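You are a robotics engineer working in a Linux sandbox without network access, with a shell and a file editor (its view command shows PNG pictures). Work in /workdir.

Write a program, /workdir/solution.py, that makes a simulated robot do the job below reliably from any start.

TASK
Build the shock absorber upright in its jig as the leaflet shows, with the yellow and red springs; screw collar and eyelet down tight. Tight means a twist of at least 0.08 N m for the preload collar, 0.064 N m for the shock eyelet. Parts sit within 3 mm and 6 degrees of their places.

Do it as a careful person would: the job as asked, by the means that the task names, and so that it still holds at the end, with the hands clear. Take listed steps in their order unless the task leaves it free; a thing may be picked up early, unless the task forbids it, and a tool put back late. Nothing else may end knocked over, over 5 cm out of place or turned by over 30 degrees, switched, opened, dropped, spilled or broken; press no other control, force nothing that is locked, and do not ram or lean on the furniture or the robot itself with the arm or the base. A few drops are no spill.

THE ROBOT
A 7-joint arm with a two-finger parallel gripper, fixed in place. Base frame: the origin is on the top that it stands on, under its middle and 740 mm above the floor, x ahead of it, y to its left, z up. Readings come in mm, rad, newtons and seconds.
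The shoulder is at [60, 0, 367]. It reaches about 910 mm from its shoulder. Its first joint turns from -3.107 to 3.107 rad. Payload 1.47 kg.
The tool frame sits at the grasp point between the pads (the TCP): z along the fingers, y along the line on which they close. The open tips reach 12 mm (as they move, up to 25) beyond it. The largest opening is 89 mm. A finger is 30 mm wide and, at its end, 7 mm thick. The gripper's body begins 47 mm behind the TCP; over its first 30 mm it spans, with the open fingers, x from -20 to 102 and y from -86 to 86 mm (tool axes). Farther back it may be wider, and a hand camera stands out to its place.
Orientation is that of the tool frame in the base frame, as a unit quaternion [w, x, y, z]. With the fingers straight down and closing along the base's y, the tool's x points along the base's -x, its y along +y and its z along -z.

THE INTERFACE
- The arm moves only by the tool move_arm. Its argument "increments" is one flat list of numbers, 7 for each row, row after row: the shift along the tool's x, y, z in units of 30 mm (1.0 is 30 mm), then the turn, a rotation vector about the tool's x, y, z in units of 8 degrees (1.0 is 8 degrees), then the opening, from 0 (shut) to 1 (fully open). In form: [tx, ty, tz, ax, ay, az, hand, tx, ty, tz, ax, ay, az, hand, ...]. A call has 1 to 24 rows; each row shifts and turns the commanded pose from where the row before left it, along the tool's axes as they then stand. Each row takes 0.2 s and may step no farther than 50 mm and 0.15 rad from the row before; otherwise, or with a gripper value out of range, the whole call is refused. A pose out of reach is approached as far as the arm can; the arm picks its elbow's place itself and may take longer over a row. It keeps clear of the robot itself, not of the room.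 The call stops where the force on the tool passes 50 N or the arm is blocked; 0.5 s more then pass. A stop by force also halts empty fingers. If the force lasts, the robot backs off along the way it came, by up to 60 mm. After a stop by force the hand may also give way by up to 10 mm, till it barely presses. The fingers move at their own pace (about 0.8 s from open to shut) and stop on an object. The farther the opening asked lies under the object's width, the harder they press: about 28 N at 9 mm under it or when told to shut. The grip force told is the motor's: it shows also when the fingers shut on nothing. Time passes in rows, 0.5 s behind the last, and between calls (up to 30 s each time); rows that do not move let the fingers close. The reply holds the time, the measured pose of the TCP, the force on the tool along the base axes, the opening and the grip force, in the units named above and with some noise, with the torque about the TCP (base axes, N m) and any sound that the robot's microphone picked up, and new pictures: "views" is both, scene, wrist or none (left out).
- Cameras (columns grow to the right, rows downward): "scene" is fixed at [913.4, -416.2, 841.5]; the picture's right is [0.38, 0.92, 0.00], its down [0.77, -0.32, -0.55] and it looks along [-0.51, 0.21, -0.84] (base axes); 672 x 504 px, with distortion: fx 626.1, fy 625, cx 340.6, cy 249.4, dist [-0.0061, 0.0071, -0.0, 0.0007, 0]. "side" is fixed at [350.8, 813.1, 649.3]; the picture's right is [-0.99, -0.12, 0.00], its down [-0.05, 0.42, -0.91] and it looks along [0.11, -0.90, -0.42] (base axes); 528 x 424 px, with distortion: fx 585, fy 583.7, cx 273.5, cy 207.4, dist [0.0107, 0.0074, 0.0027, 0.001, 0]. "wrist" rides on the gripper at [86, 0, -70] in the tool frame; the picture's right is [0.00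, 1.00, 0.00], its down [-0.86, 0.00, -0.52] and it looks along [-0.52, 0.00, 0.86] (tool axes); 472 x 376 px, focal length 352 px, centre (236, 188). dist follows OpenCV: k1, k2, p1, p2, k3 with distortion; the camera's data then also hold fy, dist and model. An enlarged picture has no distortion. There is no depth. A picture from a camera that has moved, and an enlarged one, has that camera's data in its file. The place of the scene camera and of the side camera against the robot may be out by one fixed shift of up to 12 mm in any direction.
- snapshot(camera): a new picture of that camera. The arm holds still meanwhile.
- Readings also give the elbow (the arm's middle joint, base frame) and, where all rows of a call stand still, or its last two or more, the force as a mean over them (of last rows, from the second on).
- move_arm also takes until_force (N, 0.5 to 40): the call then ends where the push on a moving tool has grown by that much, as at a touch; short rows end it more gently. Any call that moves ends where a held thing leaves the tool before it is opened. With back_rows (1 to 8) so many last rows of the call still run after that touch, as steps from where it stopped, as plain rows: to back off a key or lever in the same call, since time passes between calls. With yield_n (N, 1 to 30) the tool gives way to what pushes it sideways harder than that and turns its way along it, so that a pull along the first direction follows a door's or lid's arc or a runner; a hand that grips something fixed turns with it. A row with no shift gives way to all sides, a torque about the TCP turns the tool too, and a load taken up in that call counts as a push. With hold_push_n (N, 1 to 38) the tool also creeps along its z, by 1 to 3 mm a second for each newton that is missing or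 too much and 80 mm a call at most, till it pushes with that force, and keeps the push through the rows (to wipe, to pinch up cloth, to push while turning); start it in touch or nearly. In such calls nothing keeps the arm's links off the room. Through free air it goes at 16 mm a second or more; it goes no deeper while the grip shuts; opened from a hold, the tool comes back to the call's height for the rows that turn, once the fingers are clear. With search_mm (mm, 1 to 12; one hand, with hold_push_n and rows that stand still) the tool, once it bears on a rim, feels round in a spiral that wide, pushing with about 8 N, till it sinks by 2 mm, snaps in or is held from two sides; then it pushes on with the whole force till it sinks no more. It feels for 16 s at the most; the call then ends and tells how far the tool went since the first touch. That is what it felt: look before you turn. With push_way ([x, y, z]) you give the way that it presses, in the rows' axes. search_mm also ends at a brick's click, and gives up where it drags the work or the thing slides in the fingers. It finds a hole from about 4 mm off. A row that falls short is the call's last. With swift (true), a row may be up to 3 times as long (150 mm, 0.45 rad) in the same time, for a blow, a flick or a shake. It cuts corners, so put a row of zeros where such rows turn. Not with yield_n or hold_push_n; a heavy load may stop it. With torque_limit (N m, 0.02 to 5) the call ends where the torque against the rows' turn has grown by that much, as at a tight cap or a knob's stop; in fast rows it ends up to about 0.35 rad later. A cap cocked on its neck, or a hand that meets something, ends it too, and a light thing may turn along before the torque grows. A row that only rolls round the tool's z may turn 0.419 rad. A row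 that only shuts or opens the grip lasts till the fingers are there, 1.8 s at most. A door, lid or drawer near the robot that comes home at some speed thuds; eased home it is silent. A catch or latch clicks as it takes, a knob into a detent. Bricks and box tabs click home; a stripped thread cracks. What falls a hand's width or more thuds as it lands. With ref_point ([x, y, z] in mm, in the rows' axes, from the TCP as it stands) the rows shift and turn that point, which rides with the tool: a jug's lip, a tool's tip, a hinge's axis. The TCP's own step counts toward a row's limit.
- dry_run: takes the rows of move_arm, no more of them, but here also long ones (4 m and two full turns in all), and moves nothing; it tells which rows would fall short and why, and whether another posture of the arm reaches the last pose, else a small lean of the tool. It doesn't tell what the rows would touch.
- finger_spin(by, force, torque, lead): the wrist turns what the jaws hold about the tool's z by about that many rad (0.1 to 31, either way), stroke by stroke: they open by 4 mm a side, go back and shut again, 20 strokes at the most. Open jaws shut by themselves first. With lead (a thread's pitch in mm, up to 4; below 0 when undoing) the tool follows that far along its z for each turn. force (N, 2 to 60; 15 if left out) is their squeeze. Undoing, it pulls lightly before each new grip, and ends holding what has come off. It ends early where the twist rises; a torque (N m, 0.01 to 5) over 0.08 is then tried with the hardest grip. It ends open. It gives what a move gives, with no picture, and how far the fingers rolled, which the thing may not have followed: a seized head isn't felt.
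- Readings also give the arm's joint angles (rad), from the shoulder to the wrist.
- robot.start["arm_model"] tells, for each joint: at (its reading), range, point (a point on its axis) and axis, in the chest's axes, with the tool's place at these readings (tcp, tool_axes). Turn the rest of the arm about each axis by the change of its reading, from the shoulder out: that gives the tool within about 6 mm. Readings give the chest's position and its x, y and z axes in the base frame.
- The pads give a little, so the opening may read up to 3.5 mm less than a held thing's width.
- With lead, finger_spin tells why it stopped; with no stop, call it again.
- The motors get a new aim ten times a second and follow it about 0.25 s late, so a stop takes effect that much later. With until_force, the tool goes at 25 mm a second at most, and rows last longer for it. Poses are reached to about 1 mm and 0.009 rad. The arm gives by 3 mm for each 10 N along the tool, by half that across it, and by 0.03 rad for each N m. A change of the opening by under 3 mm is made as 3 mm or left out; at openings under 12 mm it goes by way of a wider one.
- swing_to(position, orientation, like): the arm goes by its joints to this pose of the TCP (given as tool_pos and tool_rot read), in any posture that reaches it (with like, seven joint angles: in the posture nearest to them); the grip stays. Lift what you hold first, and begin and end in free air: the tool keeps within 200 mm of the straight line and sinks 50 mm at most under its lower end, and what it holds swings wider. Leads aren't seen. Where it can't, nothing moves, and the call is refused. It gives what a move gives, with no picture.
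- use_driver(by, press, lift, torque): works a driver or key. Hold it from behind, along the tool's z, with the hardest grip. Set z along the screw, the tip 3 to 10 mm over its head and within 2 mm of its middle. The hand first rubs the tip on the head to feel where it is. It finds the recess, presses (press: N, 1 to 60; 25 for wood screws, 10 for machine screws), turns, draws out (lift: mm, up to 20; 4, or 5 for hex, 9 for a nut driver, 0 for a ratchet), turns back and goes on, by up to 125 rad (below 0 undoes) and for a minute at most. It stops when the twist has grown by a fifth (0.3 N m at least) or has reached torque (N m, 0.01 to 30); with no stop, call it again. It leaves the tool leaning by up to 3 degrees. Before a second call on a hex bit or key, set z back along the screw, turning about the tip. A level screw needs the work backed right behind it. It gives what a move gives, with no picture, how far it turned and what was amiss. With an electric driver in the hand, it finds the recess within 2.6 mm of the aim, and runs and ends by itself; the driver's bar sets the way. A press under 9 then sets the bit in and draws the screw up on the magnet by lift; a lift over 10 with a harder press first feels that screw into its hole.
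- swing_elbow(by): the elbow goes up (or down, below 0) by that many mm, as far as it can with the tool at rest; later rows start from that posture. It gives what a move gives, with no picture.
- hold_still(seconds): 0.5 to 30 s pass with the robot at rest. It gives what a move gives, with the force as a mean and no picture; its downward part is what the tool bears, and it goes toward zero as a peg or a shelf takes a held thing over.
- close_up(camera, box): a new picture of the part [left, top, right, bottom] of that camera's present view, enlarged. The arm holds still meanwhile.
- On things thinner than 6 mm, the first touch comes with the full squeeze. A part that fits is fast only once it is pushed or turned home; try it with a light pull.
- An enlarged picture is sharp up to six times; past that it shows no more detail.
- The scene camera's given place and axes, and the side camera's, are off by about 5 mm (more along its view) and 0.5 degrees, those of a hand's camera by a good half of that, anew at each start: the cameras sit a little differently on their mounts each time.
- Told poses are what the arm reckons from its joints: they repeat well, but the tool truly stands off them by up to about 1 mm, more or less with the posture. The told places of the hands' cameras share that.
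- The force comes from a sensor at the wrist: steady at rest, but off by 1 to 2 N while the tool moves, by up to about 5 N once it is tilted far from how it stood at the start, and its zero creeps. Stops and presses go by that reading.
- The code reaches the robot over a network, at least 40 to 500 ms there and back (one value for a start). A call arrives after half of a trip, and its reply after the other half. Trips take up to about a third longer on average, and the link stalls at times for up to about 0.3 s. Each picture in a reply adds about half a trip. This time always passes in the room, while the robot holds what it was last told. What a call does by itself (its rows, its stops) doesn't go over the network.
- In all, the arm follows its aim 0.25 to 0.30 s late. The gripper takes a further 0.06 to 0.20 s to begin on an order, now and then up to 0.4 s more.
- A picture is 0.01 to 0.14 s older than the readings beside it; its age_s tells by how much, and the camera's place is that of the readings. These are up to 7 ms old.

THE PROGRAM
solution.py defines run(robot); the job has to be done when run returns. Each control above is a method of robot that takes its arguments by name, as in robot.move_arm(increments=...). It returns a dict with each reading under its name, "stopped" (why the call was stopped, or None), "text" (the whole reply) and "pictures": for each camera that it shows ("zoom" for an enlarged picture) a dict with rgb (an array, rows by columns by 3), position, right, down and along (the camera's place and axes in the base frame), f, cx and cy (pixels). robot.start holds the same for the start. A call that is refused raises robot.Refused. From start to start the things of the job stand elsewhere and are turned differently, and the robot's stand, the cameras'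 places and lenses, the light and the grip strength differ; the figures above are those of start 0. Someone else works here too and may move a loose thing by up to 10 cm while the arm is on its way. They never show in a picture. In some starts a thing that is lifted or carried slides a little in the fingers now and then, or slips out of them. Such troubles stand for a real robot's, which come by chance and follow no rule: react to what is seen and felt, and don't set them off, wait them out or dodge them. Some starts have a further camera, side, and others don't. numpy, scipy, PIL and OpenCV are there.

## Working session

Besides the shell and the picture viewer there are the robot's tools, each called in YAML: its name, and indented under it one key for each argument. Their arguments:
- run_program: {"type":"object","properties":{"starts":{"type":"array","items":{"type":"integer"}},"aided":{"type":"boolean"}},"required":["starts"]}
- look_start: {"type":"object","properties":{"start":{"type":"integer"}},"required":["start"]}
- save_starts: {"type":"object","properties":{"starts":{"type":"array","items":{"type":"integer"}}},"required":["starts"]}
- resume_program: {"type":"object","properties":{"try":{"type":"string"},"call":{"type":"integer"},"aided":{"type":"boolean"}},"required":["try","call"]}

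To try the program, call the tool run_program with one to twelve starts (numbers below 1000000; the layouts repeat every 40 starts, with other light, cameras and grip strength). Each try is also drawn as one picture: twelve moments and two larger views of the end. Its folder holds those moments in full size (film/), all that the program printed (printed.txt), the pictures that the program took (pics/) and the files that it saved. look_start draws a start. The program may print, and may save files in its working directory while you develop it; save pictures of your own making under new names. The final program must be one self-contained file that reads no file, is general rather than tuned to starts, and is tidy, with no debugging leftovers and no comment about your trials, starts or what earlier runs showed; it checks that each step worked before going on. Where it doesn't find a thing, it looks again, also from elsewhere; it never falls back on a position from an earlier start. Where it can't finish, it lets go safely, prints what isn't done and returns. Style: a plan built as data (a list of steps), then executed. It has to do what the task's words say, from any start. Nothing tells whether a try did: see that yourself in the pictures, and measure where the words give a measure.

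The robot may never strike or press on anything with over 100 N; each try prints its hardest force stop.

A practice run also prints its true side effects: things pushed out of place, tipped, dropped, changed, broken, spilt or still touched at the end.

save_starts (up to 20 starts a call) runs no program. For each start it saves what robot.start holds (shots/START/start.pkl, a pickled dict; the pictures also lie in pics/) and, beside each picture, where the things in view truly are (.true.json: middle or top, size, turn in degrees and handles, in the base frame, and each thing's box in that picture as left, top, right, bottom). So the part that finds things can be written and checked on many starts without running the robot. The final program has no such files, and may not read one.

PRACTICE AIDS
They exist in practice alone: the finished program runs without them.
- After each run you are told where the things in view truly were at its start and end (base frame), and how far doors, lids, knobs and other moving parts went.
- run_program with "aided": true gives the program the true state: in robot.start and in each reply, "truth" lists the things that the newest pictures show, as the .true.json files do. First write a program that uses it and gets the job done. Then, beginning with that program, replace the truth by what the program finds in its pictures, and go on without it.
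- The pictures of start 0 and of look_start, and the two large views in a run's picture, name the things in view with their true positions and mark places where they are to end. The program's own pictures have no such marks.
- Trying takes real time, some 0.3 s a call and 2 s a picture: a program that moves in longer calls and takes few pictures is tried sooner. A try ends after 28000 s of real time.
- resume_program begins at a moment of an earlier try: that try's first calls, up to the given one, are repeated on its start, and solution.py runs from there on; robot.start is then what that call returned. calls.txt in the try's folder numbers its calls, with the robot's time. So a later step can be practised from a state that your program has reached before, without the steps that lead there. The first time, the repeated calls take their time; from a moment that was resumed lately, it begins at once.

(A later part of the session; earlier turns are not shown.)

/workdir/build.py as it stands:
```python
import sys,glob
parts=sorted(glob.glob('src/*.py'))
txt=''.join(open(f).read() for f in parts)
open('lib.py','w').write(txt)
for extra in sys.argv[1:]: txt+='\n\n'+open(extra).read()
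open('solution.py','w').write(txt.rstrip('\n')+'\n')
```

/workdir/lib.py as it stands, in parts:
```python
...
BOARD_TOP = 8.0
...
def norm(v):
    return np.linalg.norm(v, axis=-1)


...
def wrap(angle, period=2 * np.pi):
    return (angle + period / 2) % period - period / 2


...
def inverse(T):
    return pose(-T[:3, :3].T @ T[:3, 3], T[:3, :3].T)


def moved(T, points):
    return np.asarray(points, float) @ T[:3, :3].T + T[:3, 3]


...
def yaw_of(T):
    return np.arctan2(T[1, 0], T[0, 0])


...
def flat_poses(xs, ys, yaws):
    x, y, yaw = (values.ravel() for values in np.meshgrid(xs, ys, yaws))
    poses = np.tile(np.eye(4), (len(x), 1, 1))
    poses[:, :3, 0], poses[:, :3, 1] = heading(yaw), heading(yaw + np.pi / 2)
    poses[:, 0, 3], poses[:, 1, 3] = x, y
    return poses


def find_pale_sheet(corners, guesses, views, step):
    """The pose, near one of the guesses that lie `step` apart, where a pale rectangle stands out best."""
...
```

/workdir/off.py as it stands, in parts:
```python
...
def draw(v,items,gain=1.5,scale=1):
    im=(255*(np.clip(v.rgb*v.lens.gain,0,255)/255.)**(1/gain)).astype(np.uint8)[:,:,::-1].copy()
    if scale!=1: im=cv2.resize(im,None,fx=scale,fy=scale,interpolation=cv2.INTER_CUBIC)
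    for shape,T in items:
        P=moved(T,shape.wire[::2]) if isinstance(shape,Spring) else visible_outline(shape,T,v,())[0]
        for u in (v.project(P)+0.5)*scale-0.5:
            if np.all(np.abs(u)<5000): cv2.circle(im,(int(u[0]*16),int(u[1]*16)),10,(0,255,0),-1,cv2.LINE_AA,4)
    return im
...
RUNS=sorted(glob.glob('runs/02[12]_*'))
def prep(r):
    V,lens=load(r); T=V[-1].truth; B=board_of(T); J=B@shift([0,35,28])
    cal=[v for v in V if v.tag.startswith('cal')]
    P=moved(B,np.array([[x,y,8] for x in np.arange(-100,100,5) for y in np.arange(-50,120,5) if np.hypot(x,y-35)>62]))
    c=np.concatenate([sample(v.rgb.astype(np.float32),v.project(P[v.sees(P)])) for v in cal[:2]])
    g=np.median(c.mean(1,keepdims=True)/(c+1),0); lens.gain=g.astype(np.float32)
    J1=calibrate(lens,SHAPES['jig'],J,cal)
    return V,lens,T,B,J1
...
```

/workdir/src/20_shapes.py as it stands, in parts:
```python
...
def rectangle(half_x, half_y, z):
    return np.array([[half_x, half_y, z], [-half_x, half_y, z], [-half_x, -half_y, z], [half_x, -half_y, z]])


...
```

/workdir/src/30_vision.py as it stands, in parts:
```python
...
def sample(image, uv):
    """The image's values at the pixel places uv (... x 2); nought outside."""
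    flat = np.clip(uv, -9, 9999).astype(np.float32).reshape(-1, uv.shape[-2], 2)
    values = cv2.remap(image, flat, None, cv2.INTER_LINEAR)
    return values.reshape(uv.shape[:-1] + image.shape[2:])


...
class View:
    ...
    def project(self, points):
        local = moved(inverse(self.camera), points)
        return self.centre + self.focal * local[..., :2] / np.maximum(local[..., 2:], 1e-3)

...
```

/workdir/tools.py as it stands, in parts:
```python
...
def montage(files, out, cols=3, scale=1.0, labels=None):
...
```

```bash
cd /workdir; cat src/40_kinematics.py src/45_world.py src/50_arm.py
```

```text
# ---------------------------------------------------------------- kinematics

class Kinematics:
    """Forward and inverse kinematics for many postures at once."""

    def __init__(self, start):
        model = start["arm_model"]
        chest = pose(start["chest position"], np.transpose(start["chest axes"]))
        self.at = np.array(model["at"])
        self.low, self.high = np.transpose(model["range"])
        self.points = moved(chest, model["point"])
        self.axes = unit(np.array(model["axis"]) @ chest[:3, :3].T)
        self.tool = chest @ frame(model["tcp"], model["tool_axes"][2], model["tool_axes"][0])
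        self.skews = np.array([np.cross(np.eye(3), axis) for axis in self.axes])

    def forward(self, q):
        """Tool poses, joint points and joint axes of the postures q (n x 7)."""
        change = (np.atleast_2d(q) - self.at)[..., None, None]
        turns = np.eye(3) + np.sin(change) * self.skews + (1 - np.cos(change)) * (self.skews @ self.skews)
        R, p = np.tile(np.eye(3), (len(change), 1, 1)), np.zeros((len(change), 3))
        points, axes = [], []
        for j in range(7):
            points.append(R @ self.points[j] + p)
            axes.append(R @ self.axes[j])
            R = R @ turns[:, j]
            p = points[-1] - R @ self.points[j]
        T = np.tile(np.eye(4), (len(change), 1, 1))
        T[:, :3, :3], T[:, :3, 3] = R @ self.tool[:3, :3], R @ self.tool[:3, 3] + p
        return T, np.stack(points, 1), np.stack(axes, 1)

    def solve(self, goals, q, rounds, ease=0.0):
        """Postures near q that reach the goals; with ease they also drift towards comfort."""
        q = np.array(q, float)
        for k in range(rounds + 1):
            T, points, axes = self.forward(q)
            error = np.hstack([(goals - T)[:, :3, 3] / 300,
                               rotvec_of(goals[:, :3, :3] @ T[:, :3, :3].transpose(0, 2, 1))])
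            if k == rounds:
                return q, norm(error) < 0.004
            J = np.concatenate([np.cross(axes, T[:, None, :3, 3] - points) / 300, axes], 2)
            back = J @ np.linalg.inv(J.transpose(0, 2, 1) @ J + 1e-3 * np.eye(6))
            step = (back @ error[..., None])[..., 0]
            if ease and k < rounds - 4:
                pull = -ease * q * [0, 0, 1, 0, 0.1, 0, 0.1]
                step += pull - (back @ (pull[:, None] @ J).transpose(0, 2, 1))[..., 0]
            q += step * np.minimum(1, 0.6 / np.maximum(np.abs(step).max(1, keepdims=True), 1e-9))
            if ease:
                q[:, [4, 6]] = wrap(q[:, [4, 6]])

    def room(self, q):
        """How far each posture is from the nearest end of a joint."""
        return np.minimum(q - self.low, self.high - q).min(-1)


# ---------------------------------------------------------------- what stands where

class World:
    """The poses of all things as last seen."""

    def __init__(self):
        self.poses = {"table": np.eye(4), "stand": np.eye(4)}

    def things(self, without=()):
        return [(SHAPES[name], T) for name, T in self.poses.items() if name not in without]

    def clearance(self, points, needs, without=(), enough=20.0):
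        """The least room (at most `enough`) that each set of points (sets x points x 3) has to spare."""
        room = np.full(len(points), enough)
        owner = np.repeat(np.arange(len(points)), points.shape[1])
        needs, points = np.tile(needs, len(points)), points.reshape(-1, 3)
        for shape, T in self.things(without):
            top = T[2, 3] + np.maximum(T[2, :3] * shape.low, T[2, :3] * shape.high).sum()
            near = np.flatnonzero(points[:, 2] - needs < top + enough)
            local = moved(inverse(T), points[near])
            close = np.maximum(shape.low - local, local - shape.high).max(1) - needs[near] < enough
            near = near[close]
            np.minimum.at(room, owner[near], shape.distance(local[close]) - needs[near])
        return room

    def hand_clearance(self, tools, opening, without=(), load=None, enough=20.0):
        """The room round the hand, and round the points of its load, at each of the tool poses."""
        points, needs = hand_points(round(opening))
        if load is not None:
            points, needs = np.vstack([points, load]), np.r_[needs, np.zeros(len(load))]
        tools = np.asarray(tools)
        placed = points @ tools[:, :3, :3].transpose(0, 2, 1) + tools[:, None, :3, 3]
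        return self.clearance(placed, needs, without, enough)

    def arm_clearance(self, kinematics, postures):
        tools, joints, _ = kinematics.forward(postures)
        balls = [tools[:, :3, 3] - tools[:, :3, 2] * back for back in (205, 245)]
        balls += [joints[:, 5] + (joints[:, 3] - joints[:, 5]) * share for share in (0, 0.25, 0.5, 0.75, 1)]
        return self.clearance(np.stack(balls, 1), np.array([48, 48, 72, 66, 66, 70, 75.0]), ("stand",))

    def in_sight(self, point, eye, without=()):
        return not any(shape.hides(moved(inverse(T), [point]), moved(inverse(T), eye))[0]
                       for shape, T in self.things(without))


# ---------------------------------------------------------------- moving

class Dropped(Trouble):
    """The held part has left the fingers."""


@dataclass
class Option:
    """One way to do a piece of work: the tool poses that it passes, the first in free air."""
    cost: float
    path: list
    detail: object = None
    posture: np.ndarray = None


class Arm:
    """Moves the hand clear of everything in the world, and takes the wrist camera's pictures."""

    def __init__(self, robot, world):
        self.robot, self.world, self.lens = robot, world, Lens()
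        self.kinematics = Kinematics(robot.start)
        self.note(robot.start)
        self.aim, self.opening = self.tool, min(self.width, FULL_OPENING)
        self.load = None
        self.blank = View(robot.start["pictures"]["wrist"], self.lens)
        self.mount = inverse(self.tool) @ self.blank.told

    def note(self, reply):
        w, x, y, z = reply["tool_rot"]
        self.tool = pose(reply["tool_pos"], Rotation.from_quat([x, y, z, w]).as_matrix())
        self.joints, self.width = np.array(reply["joint angles"]), reply["grip_width"]
        self.force = np.array(reply.get("mean force") or reply["contact_force"])
        self.torque = np.array(reply["wrist_torque"])
        self.stopped = reply["stopped"]
        if self.stopped:
            self.aim = self.tool

    def rows(self, poses):
        rows, last = [], self.aim
        for T in poses:
            step, last = inverse(last) @ T, T
            rows += [*step[:3, 3] / 30, *rotvec_of(step) / (8 * DEG), self.opening / FULL_OPENING]
        return [float(value) for value in rows]

    def follow(self, poses, **options):
        """Passes through poses that are each a row apart. Gives why it stopped early, if it did."""
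        for first in range(0, len(poses), 24):
            batch = poses[first:first + 24]
            increments, self.aim = self.rows(batch), batch[-1]
            self.note(self.robot.move_arm(increments=increments, **options))
            self.check_load()
            if self.stopped:
                return self.stopped
        return None

    def go(self, *goals, step=35, step_angle=0.13, **options):
        """Goes straight from goal to goal."""
        return self.follow([T for A, B in zip((self.aim, *goals), goals) for T in between(A, B, step, step_angle)],
                           **options)

    def go_freely(self, *goals, **options):
        if self.go(*goals, **options):
            raise Trouble(f"the arm was stopped: {self.stopped}")

    def go_exactly(self, goal):
        """Goes to the goal and takes up what the readings say is left of the way."""
        self.go_freely(goal, goal)
        for _ in range(2):
            if gap(self.tool, goal)[0] > 0.35:
                self.aim = self.aim @ inverse(goal) @ self.tool
                self.go_freely(goal, goal)

    def set_opening(self, opening):
        self.opening = float(np.clip(opening, 0, FULL_OPENING))
        self.follow([self.aim] * 2)

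    def rest(self, seconds=0.5):
        self.note(self.robot.hold_still(seconds=seconds))

    def check_load(self):
        if self.load is not None and self.width < 5:
            self.load = None
            raise Dropped("the part slipped out of the fingers")

    def reaches(self, goals):
        """Whether the robot itself finds the straight ways through these goals within reach."""
        poses = [T for A, B in zip((self.aim, *goals), goals) for T in between(A, B, 150, 0.5)]
        return not self.robot.dry_run(increments=self.rows(poses[:24])).get("would fall short")

    def rank(self, options):
        """The options that the arm can carry out, each with its first posture, cheapest first."""
        if not options:
            return []
        kinematics = self.kinematics
        paths = np.array([option.path for option in options])
        bearing = np.arctan2(paths[:, 0, 1, 3], paths[:, 0, 0, 3] - kinematics.points[0, 0])
        seeds = [np.tile(self.joints, (len(options), 1))]
        for forearm, wrist, roll in ((0, 1.1, 0), (0, 1.1, 3), (1.5, 0.9, 0), (-1.5, 0.9, 0), (0, -0.7, 0), (3, -0.7, 0)):
            seeds.append(np.column_stack([bearing, np.tile([0.2, 0, 2, forearm, wrist, roll], (len(options), 1))]))
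        owner = np.tile(np.arange(len(options)), len(seeds))
        first, good = kinematics.solve(paths[owner, 0], np.vstack(seeds), 24, ease=0.3)
        good &= kinematics.room(first) > 0.08
        owner, first = owner[good], first[good]
        q, strain = first, np.zeros(len(first))
        for k in range(paths.shape[1]):
            if not len(q):
                return []
            q, good = kinematics.solve(paths[owner, k], q, 5)
            room = kinematics.room(q)
            strain = np.maximum(strain, 8 * np.maximum(0.3 - room, 0) + 8 * np.maximum(0.35 - np.abs(q[:, 5]), 0)
                                + 4 * np.maximum(q[:, 5] - 2.1, 0) + 4 * np.maximum(0.9 - q[:, 3], 0)
                                + 0.4 * (q[:, 5] < 0) + 0.5 * np.abs(q[:, 2]))
            good &= (room > 0.08) & (q[:, 3] > 0.6) & (self.world.arm_clearance(kinematics, q) > 5)
            owner, first, q, strain = owner[good], first[good], q[good], strain[good]
        costs = np.array([options[k].cost for k in owner]) + strain + 0.12 * norm(first - self.joints)
        ranked = {}
        for k in np.argsort(costs):
            option = options[owner[k]]
            ranked.setdefault(owner[k], Option(costs[k], option.path, option.detail, first[k]))
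        return list(ranked.values())

    def enter(self, options):
        """Goes to the first pose of the best option that proves workable, and gives that option."""
        for option in self.rank(options)[:8]:
            if self.travel(option.posture):
                self.go_freely(option.path[0])
                if len(option.path) == 1 or self.reaches(option.path[1:]):
                    return option
        raise Trouble("the arm finds no way to get there")

    def raised(self, posture, height):
        T = self.kinematics.forward(posture)[0]
        T[0, 2, 3] = max(T[0, 2, 3], height)
        q = self.kinematics.solve(T, [posture], 10)[0][0]
        return np.clip(q, self.kinematics.low + 0.05, self.kinematics.high - 0.05)

    def route_is_clear(self, route):
        postures = np.vstack([np.linspace(a, b, int(np.abs(b - a).max() / 0.04) + 2) for a, b in zip(route, route[1:])])
        tools = self.kinematics.forward(postures)[0]
        room = self.world.hand_clearance(tools, self.width, load=self.load)
        from_ends = np.minimum(norm(tools[:, :3, 3] - tools[0, :3, 3]), norm(tools[:, :3, 3] - tools[-1, :3, 3]))
        ends = min(room[0], room[-1], 15)
        return (np.all(room >= np.minimum(15, ends - 1 + 0.2 * from_ends))
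                and tools[:, 2, 3].min() > min(tools[0, 2, 3], tools[-1, 2, 3], 150) - 10
                and self.world.arm_clearance(self.kinematics, postures).min() > 0)

    def travel(self, posture):
        """Swings to a posture, no higher than needed to stay clear. Tells whether it got there."""
        for height in (0, 190, 250, 310, 380, 460):
            route = [self.joints, self.raised(self.joints, height), self.raised(posture, height), posture]
            if self.route_is_clear(route):
                try:
                    for a, b in zip(route, route[1:]):
                        pieces = int(np.ceil(np.max(np.abs(b - a) / [0.9, 0.9, 0.9, 0.9, 1.3, 1.1, 2.5]) - 0.02))
                        for q in np.linspace(a, b, pieces + 1)[1:]:
                            self.swing(q)
                    return True
                except self.robot.Refused:
                    continue
        return False

    def swing(self, posture):
        T = self.kinematics.forward(posture)[0][0]
        x, y, z, w = Rotation.from_matrix(T[:3, :3]).as_quat()
        reply = self.robot.swing_to(position=T[:3, 3].tolist(), orientation=[float(v) for v in (w, x, y, z)],
                                    like=posture.tolist())
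        self.aim = T
        self.note(reply)
        self.check_load()
        if self.stopped:
            raise Trouble(f"the arm was stopped: {self.stopped}")

    def picture(self, point=None, radius=None):
        """A wrist picture: the whole view, or enlarged round a point."""
        if point is None:
            picture = self.robot.snapshot(camera="wrist")["pictures"]["wrist"]
        else:
            self.blank.told, self.blank.tool = self.tool @ self.mount, self.tool
            size = self.blank.size
            half = np.clip(radius / self.blank.pixel(point) / size[1], 1 / 12, 1 / 2) * size
            middle = np.clip(self.blank.project(point), half, size - half)
            box = [float(value) for value in (*(middle - half), *(middle + half))]
            picture = self.robot.close_up(camera="wrist", box=box)["pictures"]["zoom"]
        tool = self.tool.copy()
        tool[:3, 3] = picture["position"] - tool[:3, :3] @ self.mount[:3, 3]
        return View(picture, self.lens, tool, self.width)

    def look_from(self, point, distance, slant, shun=(), without=(), rolls=None):
        """Aims the wrist camera at a point, slanted about this much and well apart from the shunned eyes."""
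        options = []
        for lean in (slant, abs(slant - 17 * DEG), slant + 15 * DEG, slant + 28 * DEG):
            for bearing in np.arange(0, 360, 30) * DEG:
                way = np.sin(lean) * heading(bearing) + np.cos(lean) * Z
                eye = point + distance * way
                sides = unit(np.cross(way, heading(np.arange(4) * np.pi / 2 + 0.1)))
                if (all(angle_between(way, other - point) > 33 * DEG for other in shun)
                        and all(self.world.in_sight(point + 20 * way + 22 * side, eye, ("table", "board", *without)) for side in sides)):
                    for roll in np.arange(0, 360, 60) * DEG if rolls is None else rolls:
                        tool = frame(eye, -way, heading(roll)) @ inverse(self.mount)
                        options.append(Option(2.5 * abs(lean - slant) + 0.6 * angle_between(tool[:3, 2], -Z), [tool]))
        options.sort(key=lambda option: option.cost + 0.3 * gap(option.path[0], self.tool)[1])
        for first in range(0, len(options), 100):
            batch = options[first:first + 100]
            room = self.world.hand_clearance([option.path[0] for option in batch], self.width, load=self.load)
            batch = [option for option, spare in zip(batch, room) if spare >= 18]
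            if self.rank(batch):
                return self.enter(batch)
        raise Trouble("the arm finds no place to look from")
```

```bash
cd /workdir; cat dev/hooks.py dev/collect.py off.py tools.py
```

```text
import pickle, time, traceback
_L=open('log.txt','w'); _t0=time.time(); _S={'n':0,'clock':0,'truth':{},'tag':''}
def log(*a):
    _L.write('%6.1f '%_S['clock']+' '.join(str(np.round(x,2).tolist()) if isinstance(x,(np.ndarray,np.floating,float)) else str(x) for x in a)+'\n'); _L.flush()
NAMES={'shock jig':'jig','shock body':'body','preload collar':'collar','short spring':'yellow spring','spring coupler':'coupler','long red spring':'red spring','spring cup':'cup','shock eyelet':'eyelet','long green spring':'green spring','shock kit board':'board','shock leaflet':'leaflet'}
class Spy:
    def __init__(s,robot):
        s.r=robot; s.Refused=robot.Refused; s.start=robot.start; s.calls=0; s.see(robot.start)
    def see(s,o):
        if 'clock' in o: _S['clock']=o['clock']
        t=o.get('truth')
        if t:
            for x in (t['things'] if isinstance(t,dict) else t): _S['truth'][NAMES.get(x['name'],x['name'])]=x
    def __getattr__(s,name):
        f=getattr(s.r,name)
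        def call(**kw):
            try: o=f(**kw)
            except s.Refused as e:
                log('   REFUSED',name,str(e)[:200]); raise
            s.calls+=1; s.see(o)
            if name=='dry_run':
                if o.get('would fall short'): log('   dry',str(o['would fall short'])[:200])
            elif 'tool_pos' in o:
                log('   #%d'%s.calls,name[:5],len(kw.get('increments',[]))//7,{k:v for k,v in kw.items() if k not in('increments','position','orientation','like')} or '',o['tool_pos'],'F',o.get('mean force') or o['contact_force'],'T',o['wrist_torque'],'w',o['grip_width'],'q',np.array(o['joint angles']),(o['stopped'] or '')[:110],o.get('sound',''),o.get('sounds',''))
            return o
        return call
_vinit=View.__init__
def _view(self,picture,lens,tool=None,opening=0):
    _vinit(self,picture,lens,tool,opening); _S['n']+=1; self.number=_S['n']
    d={k:v for k,v in picture.items() if k!='rgb'}; d.update(jpg=cv2.imencode('.png',self.rgb[:,:,::-1])[1],tool=tool,opening=opening,error=lens.error.copy(),gain=lens.gain.copy(),truth=dict(_S['truth']),tag=_S['tag'],number=_S['n'])
    with open('views.pkl','ab') as f: pickle.dump(d,f)
    log('   view',_S['n'],_S['tag'])
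View.__init__=_view
def run(robot):
    robot=Spy(robot); world=World(); arm=Arm(robot,world); T=_S['truth']
    _S['tag']='scene'; View(robot.start['pictures']['scene'],Lens())
    arm.set_opening(89); arm.go_freely(shift([0,0,380-arm.tool[2,3]])@arm.aim)
    _S['tag']='scene2'; View(robot.snapshot(camera='scene')['pictures']['scene'],Lens())
    b=T['body']; yaw=(b['yaw']-90)*DEG
    B=frame([0,0,0],Z,heading(yaw)); B[:2,3]=b['centre'][:2]; B=B@shift([178,76,0])
    world.poses.update(board=B,fittings=B,leaflet=B@shift([0,190,0]),jig=B@shift([0,35,28]))
    jig=world.poses['jig'][:3,3]
    bearing=np.arctan2(jig[1],jig[0]-60)
    for k,(d,sl,roll) in enumerate([(330,5,90),(330,5,-90),(200,25,-90),(200,25,0),(200,25,90),(200,25,180)]):
        _S['tag']='cal%d'%k
        try: arm.look_from(jig,d,sl*DEG,without=('jig',),rolls=bearing+np.array([roll-20,roll,roll+20])*DEG)
        except Trouble as e: log('FAIL',e); continue
        arm.picture(jig,70)
    for k,(x,y) in enumerate([(190,70),(190,-80),(0,-80),(-190,-80),(-190,70),(0,70)]):
        _S['tag']='sur%d'%k
        try: arm.look_from(moved(B,[x,y,15]),400,12*DEG,without=('jig',))
        except Trouble as e: log('FAIL',e); continue
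        arm.picture()
    for n in ['body','collar','yellow spring','coupler','red spring','cup','eyelet']:
        if n not in T: log('missing',n); continue
        p=np.array(T[n]['centre']); eyes=[]
        for k in range(2):
            _S['tag']='%s%d'%(n,k)
            try: arm.look_from(p,240 if n in('body','red spring') else 215,28*DEG,shun=eyes,without=(n,'fittings'))
            except Trouble as e: log('FAIL',e); continue
            eyes.append(arm.picture(p,{'body':100,'red spring':55}.get(n,42)).eye)
    log('real',time.time()-_t0,'cpu',time.process_time())
from lib import *
import lib, pickle, glob, time
from tools import montage
def load(run,lens=None):
    V=[]; lens=lens or Lens(); sl=Lens()
    with open(run+'/views.pkl','rb') as f:
        while True:
            try: d=pickle.load(f)
            except EOFError: break
            d['rgb']=cv2.imdecode(d.pop('jpg'),1)[:,:,::-1].copy()
            v=View(d,lens if d['tool'] is not None else sl,d['tool'],d['opening']); v.tag=d['tag']; v.truth=d['truth']; v.d=d; v.number=d['number']; V.append(v)
    return V,lens
def draw(v,items,gain=1.5,scale=1):
    im=(255*(np.clip(v.rgb*v.lens.gain,0,255)/255.)**(1/gain)).astype(np.uint8)[:,:,::-1].copy()
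    if scale!=1: im=cv2.resize(im,None,fx=scale,fy=scale,interpolation=cv2.INTER_CUBIC)
    for shape,T in items:
        P=moved(T,shape.wire[::2]) if isinstance(shape,Spring) else visible_outline(shape,T,v,())[0]
        for u in (v.project(P)+0.5)*scale-0.5:
            if np.all(np.abs(u)<5000): cv2.circle(im,(int(u[0]*16),int(u[1]*16)),10,(0,255,0),-1,cv2.LINE_AA,4)
    return im
def board_of(T):
    b=T['body']; B=frame([0,0,0],Z,heading((b['yaw']-90)*DEG)); B[:2,3]=b['centre'][:2]; return B@shift([178,76,0])
RUNS=sorted(glob.glob('runs/02[12]_*'))
def prep(r):
    V,lens=load(r); T=V[-1].truth; B=board_of(T); J=B@shift([0,35,28])
    cal=[v for v in V if v.tag.startswith('cal')]
    P=moved(B,np.array([[x,y,8] for x in np.arange(-100,100,5) for y in np.arange(-50,120,5) if np.hypot(x,y-35)>62]))
    c=np.concatenate([sample(v.rgb.astype(np.float32),v.project(P[v.sees(P)])) for v in cal[:2]])
    g=np.median(c.mean(1,keepdims=True)/(c+1),0); lens.gain=g.astype(np.float32)
    J1=calibrate(lens,SHAPES['jig'],J,cal)
    return V,lens,T,B,J1
def starts_for(name,p,tilt=None):
    if name=='eyelet': return [frame(p,heading(a),heading(a+np.pi/2)) for a in np.arange(0,360,30)*DEG]
    axes=[Z]+[np.sin(24*DEG)*heading(a)+np.cos(24*DEG)*Z for a in np.arange(6)*np.pi/3]
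    if 'spring' in name:
        if tilt and tilt>40: axes=[np.sin(t*DEG)*heading(a)+np.cos(t*DEG)*Z for t in (55,90) for a in np.arange(8)*np.pi/4]
        return [frame(p,a,heading(k*np.pi/2)) for a in axes for k in range(4)]
    return [frame(p,a) for a in axes]
import numpy as np, cv2, glob, json, pickle, os, sys
def montage(files, out, cols=3, scale=1.0, labels=None):
    ims=[cv2.imread(f) if isinstance(f,str) else f for f in files]
    ims=[cv2.resize(i,None,fx=scale,fy=scale,interpolation=cv2.INTER_AREA if scale<1 else cv2.INTER_CUBIC) for i in ims]
    h=max(i.shape[0] for i in ims); w=max(i.shape[1] for i in ims)
    rows=(len(ims)+cols-1)//cols
    M=np.zeros((rows*h,cols*w,3),np.uint8)
    for k,i in enumerate(ims):
        i=i.copy()
        lab=labels[k] if labels else (files[k] if isinstance(files[k],str) else str(k))
        cv2.putText(i,str(lab)[-40:],(4,14),0,0.45,(0,255,255),1)
        M[(k//cols)*h:(k//cols)*h+i.shape[0],(k%cols)*w:(k%cols)*w+i.shape[1]]=i
    cv2.imwrite(out,M)
def truth(s):
    T={}
    for f in glob.glob('shots/%d/pics/*.true.json'%s):
        for t in json.load(open(f))['things']: T[t['name']]=t
    return T
def proj(pic,P):
    d=np.asarray(P,float)-pic['position']; z=d@pic['along']
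    return np.stack([pic['cx']+pic['f']*(d@pic['right'])/z,pic['cy']+pic.get('fy',pic['f'])*(d@pic['down'])/z],-1)
def rect(pic,o,ex,ey,xr,yr,s=6,grid=10,gain=1.0):
    xs=np.arange(xr[0],xr[1],1/s); ys=np.arange(yr[0],yr[1],1/s)
    P=np.asarray(o,float)+xs[None,:,None]*np.asarray(ex,float)+ys[:,None,None]*np.asarray(ey,float)
    uv=proj(pic,P).astype(np.float32)
    im=cv2.remap(np.ascontiguousarray(pic['rgb'][:,:,::-1]),uv[...,0],uv[...,1],cv2.INTER_CUBIC)
    im=(255*(im/255.)**(1/gain)).astype(np.uint8)
    if grid:
        for x in range(int(np.ceil(xr[0]/grid))*grid,int(xr[1]),grid):
            c=int(round((x-xr[0])*s)); im[::4,c]=(0,255,255); cv2.putText(im,str(x),(c+2,im.shape[0]-4),0,0.4,(0,255,0),1)
        for y in range(int(np.ceil(yr[0]/grid))*grid,int(yr[1]),grid):
            c=int(round((y-yr[0])*s)); im[c,::4]=(0,255,255); cv2.putText(im,str(y),(2,c-2),0,0.4,(0,255,0),1)
    return im
def lp(f): return pickle.load(open(f,'rb'))
def loadpic(f):
    p=json.load(open(f.replace('.png','.json')))
    for k in ('position','right','down','along'): p[k]=np.array(p[k],float)
    p['rgb']=np.ascontiguousarray(cv2.imread(f)[:,:,::-1]); return p
```

View /workdir/start0/pics/000_scene.png

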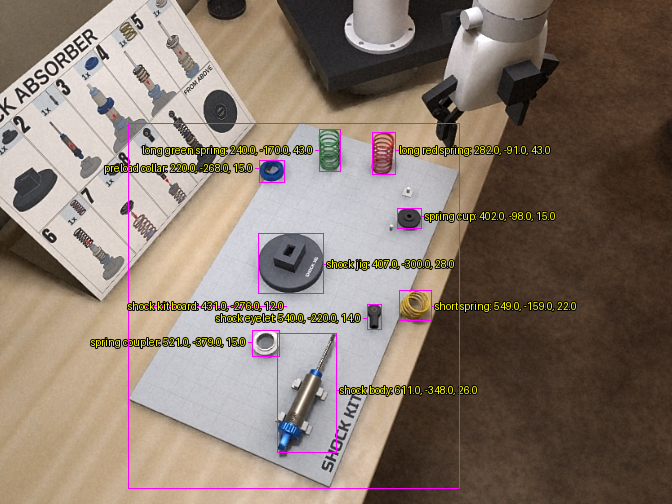

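```bash
cd /workdir; python3 build.py; ls runs; cat > tmp/a.py <<'E'
import sys; sys.path.insert(0,'.')
from off import *
V,lens,T,B,J=prep(RUNS[2])
print(RUNS[2]); print(json.dumps(T)[:2500] if False else {k:(v['centre'],v.get('yaw'),v.get('tilt')) for k,v in T.items()})
print(T['collar'])
montage([draw(v,[]) for v in V if v.tag.startswith('sur')],'tmp/m.png',3,1)
E
python3 tmp/a.py
```

```text
003_start5
004_start7
005_start7
006_start7
007_start7
008_start7
009_start7
010_start7
011_start7
012_start7
013_start7
014_start7
015_start7
016_start7
017_start7
018_start7
019_start7
020_start47
020_start7
021_start16
021_start3
022_start40
022_start41
022_start48
022_start49
022_start52
022_start53
022_start60
022_start66
022_start67
022_start72
022_start74
022_start76
runs/022_start40
{'body': ([611.0, -348.0, 26.0], -135.0, 90), 'yellow spring': ([549.0, -159.0, 22.0], 127.0, 16), 'coupler': ([521.0, -379.0, 15.0], 79.0, 0), 'red spring': ([282.0, -91.0, 43.0], 162.0, 0), 'cup': ([402.0, -98.0, 15.0], 169.0, 0), 'collar': ([220.0, -268.0, 15.0], -121.0, 0), 'eyelet': ([540.0, -220.0, 14.0], -114.0, 94), 'leaflet': ([150.0, -481.0, 133.0], 128.0, 0), 'green spring': ([240.0, -170.0, 43.0], 135.0, 0), 'jig': ([407.0, -300.0, 28.0], 135.0, 0), 'board': ([431.0, -276.0, 12.0], 135.0, 0)}
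{'name': 'preload collar', 'centre': [220.0, -268.0, 15.0], 'size': [41.0, 41.0, 13.0], 'yaw': -121.0, 'tilt': 0, 'foot_top_z': [8.0, 21.0]}
```

View /workdir/tmp/m.png

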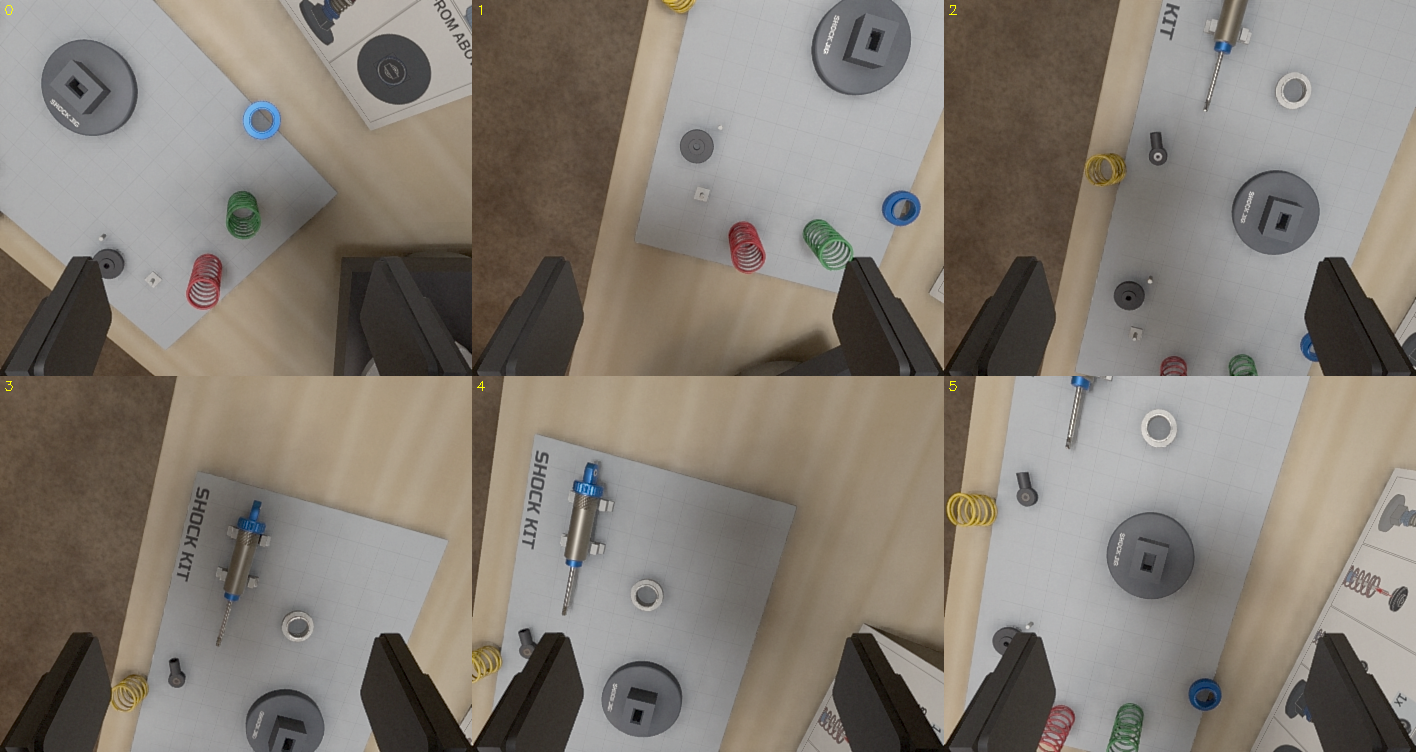

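```bash
cd /workdir; cat > tmp/b.py <<'E'
import sys; sys.path.insert(0,'.')
from off import *
out=[]
for r in RUNS[2:8]:
    V,lens,T,B,J=prep(r)
    S=[v for v in V if v.tag.startswith('sur')]
    sc,B2=find_pale_sheet(rectangle(280,150,BOARD_TOP),B@flat_poses(np.arange(-24,25,8),np.arange(-24,25,8),np.arange(-2,3)*0.03),S,8)
    print(r,round(sc,2),np.round(B2[:2,3]-B[:2,3],1),round(np.degrees(wrap(yaw_of(B2)-yaw_of(B))),2),'jig in board',np.round(moved(inverse(B2),J[:3,3]),1),round(np.degrees(wrap(yaw_of(J)-yaw_of(B2))),2), 'body',np.round(moved(inverse(B2),T['body']['centre']),1))
    v=min(S,key=lambda v:norm(v.project(moved(B2,[[160,-70,8]]))[0]-v.centre))
    x,y=np.meshgrid(np.arange(90,230,0.25),np.arange(-20,-120,-0.25))
    im=sample(v.rgb.astype(np.float32),v.project(moved(B2,np.dstack([x,y,x*0+8]))))
    im=(255*(im/255)**0.7).astype(np.uint8)[:,:,::-1].copy()
    for k in range(0,560,40): im[::4,k]=(0,255,255)
    for k in range(0,400,40): im[k,::4]=(0,255,255)
    print(np.round(moved(inverse(B2),v.eye)))
    out.append(im)
montage(out,'tmp/m.png',3,0.85)
E
python3 tmp/b.py
```

```text
runs/022_start40 2.65 [0.  0.7] -0.39 jig in board [-0.6 35.6 28. ] 0.24 body [-178.   -76.7   26. ]
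[ 105. -100.  410.]
runs/022_start41 2.57 [ 1.5 -0.7] -0.39 jig in board [ 0.7 34.9 28. ] 0.49 body [-176.   -77.9   26. ]
[194.   2. 400.]
runs/022_start48 2.41 [-0.5  0.2] 0.02 jig in board [-0.2 35.  28. ] -0.16 body [-178.5  -75.7   26. ]
[116. -37. 407.]
runs/022_start49 2.57 [-2.   0.2] -0.02 jig in board [-1.6 35.4 28. ] 0.06 body [-180.   -75.8   26. ]
[185.   2. 400.]
runs/022_start52 2.24 [-0.  2.] -0.33 jig in board [-0.3 36.7 28. ] 0.32 body [-177.6  -75.    26. ]
[119. -36. 401.]
runs/022_start53 2.54 [ 0.1 -2.3] 0.29 jig in board [ 1.5 32.9 28. ] 0.04 body [-178.3  -77.4   26. ]
[190.   1. 410.]
```

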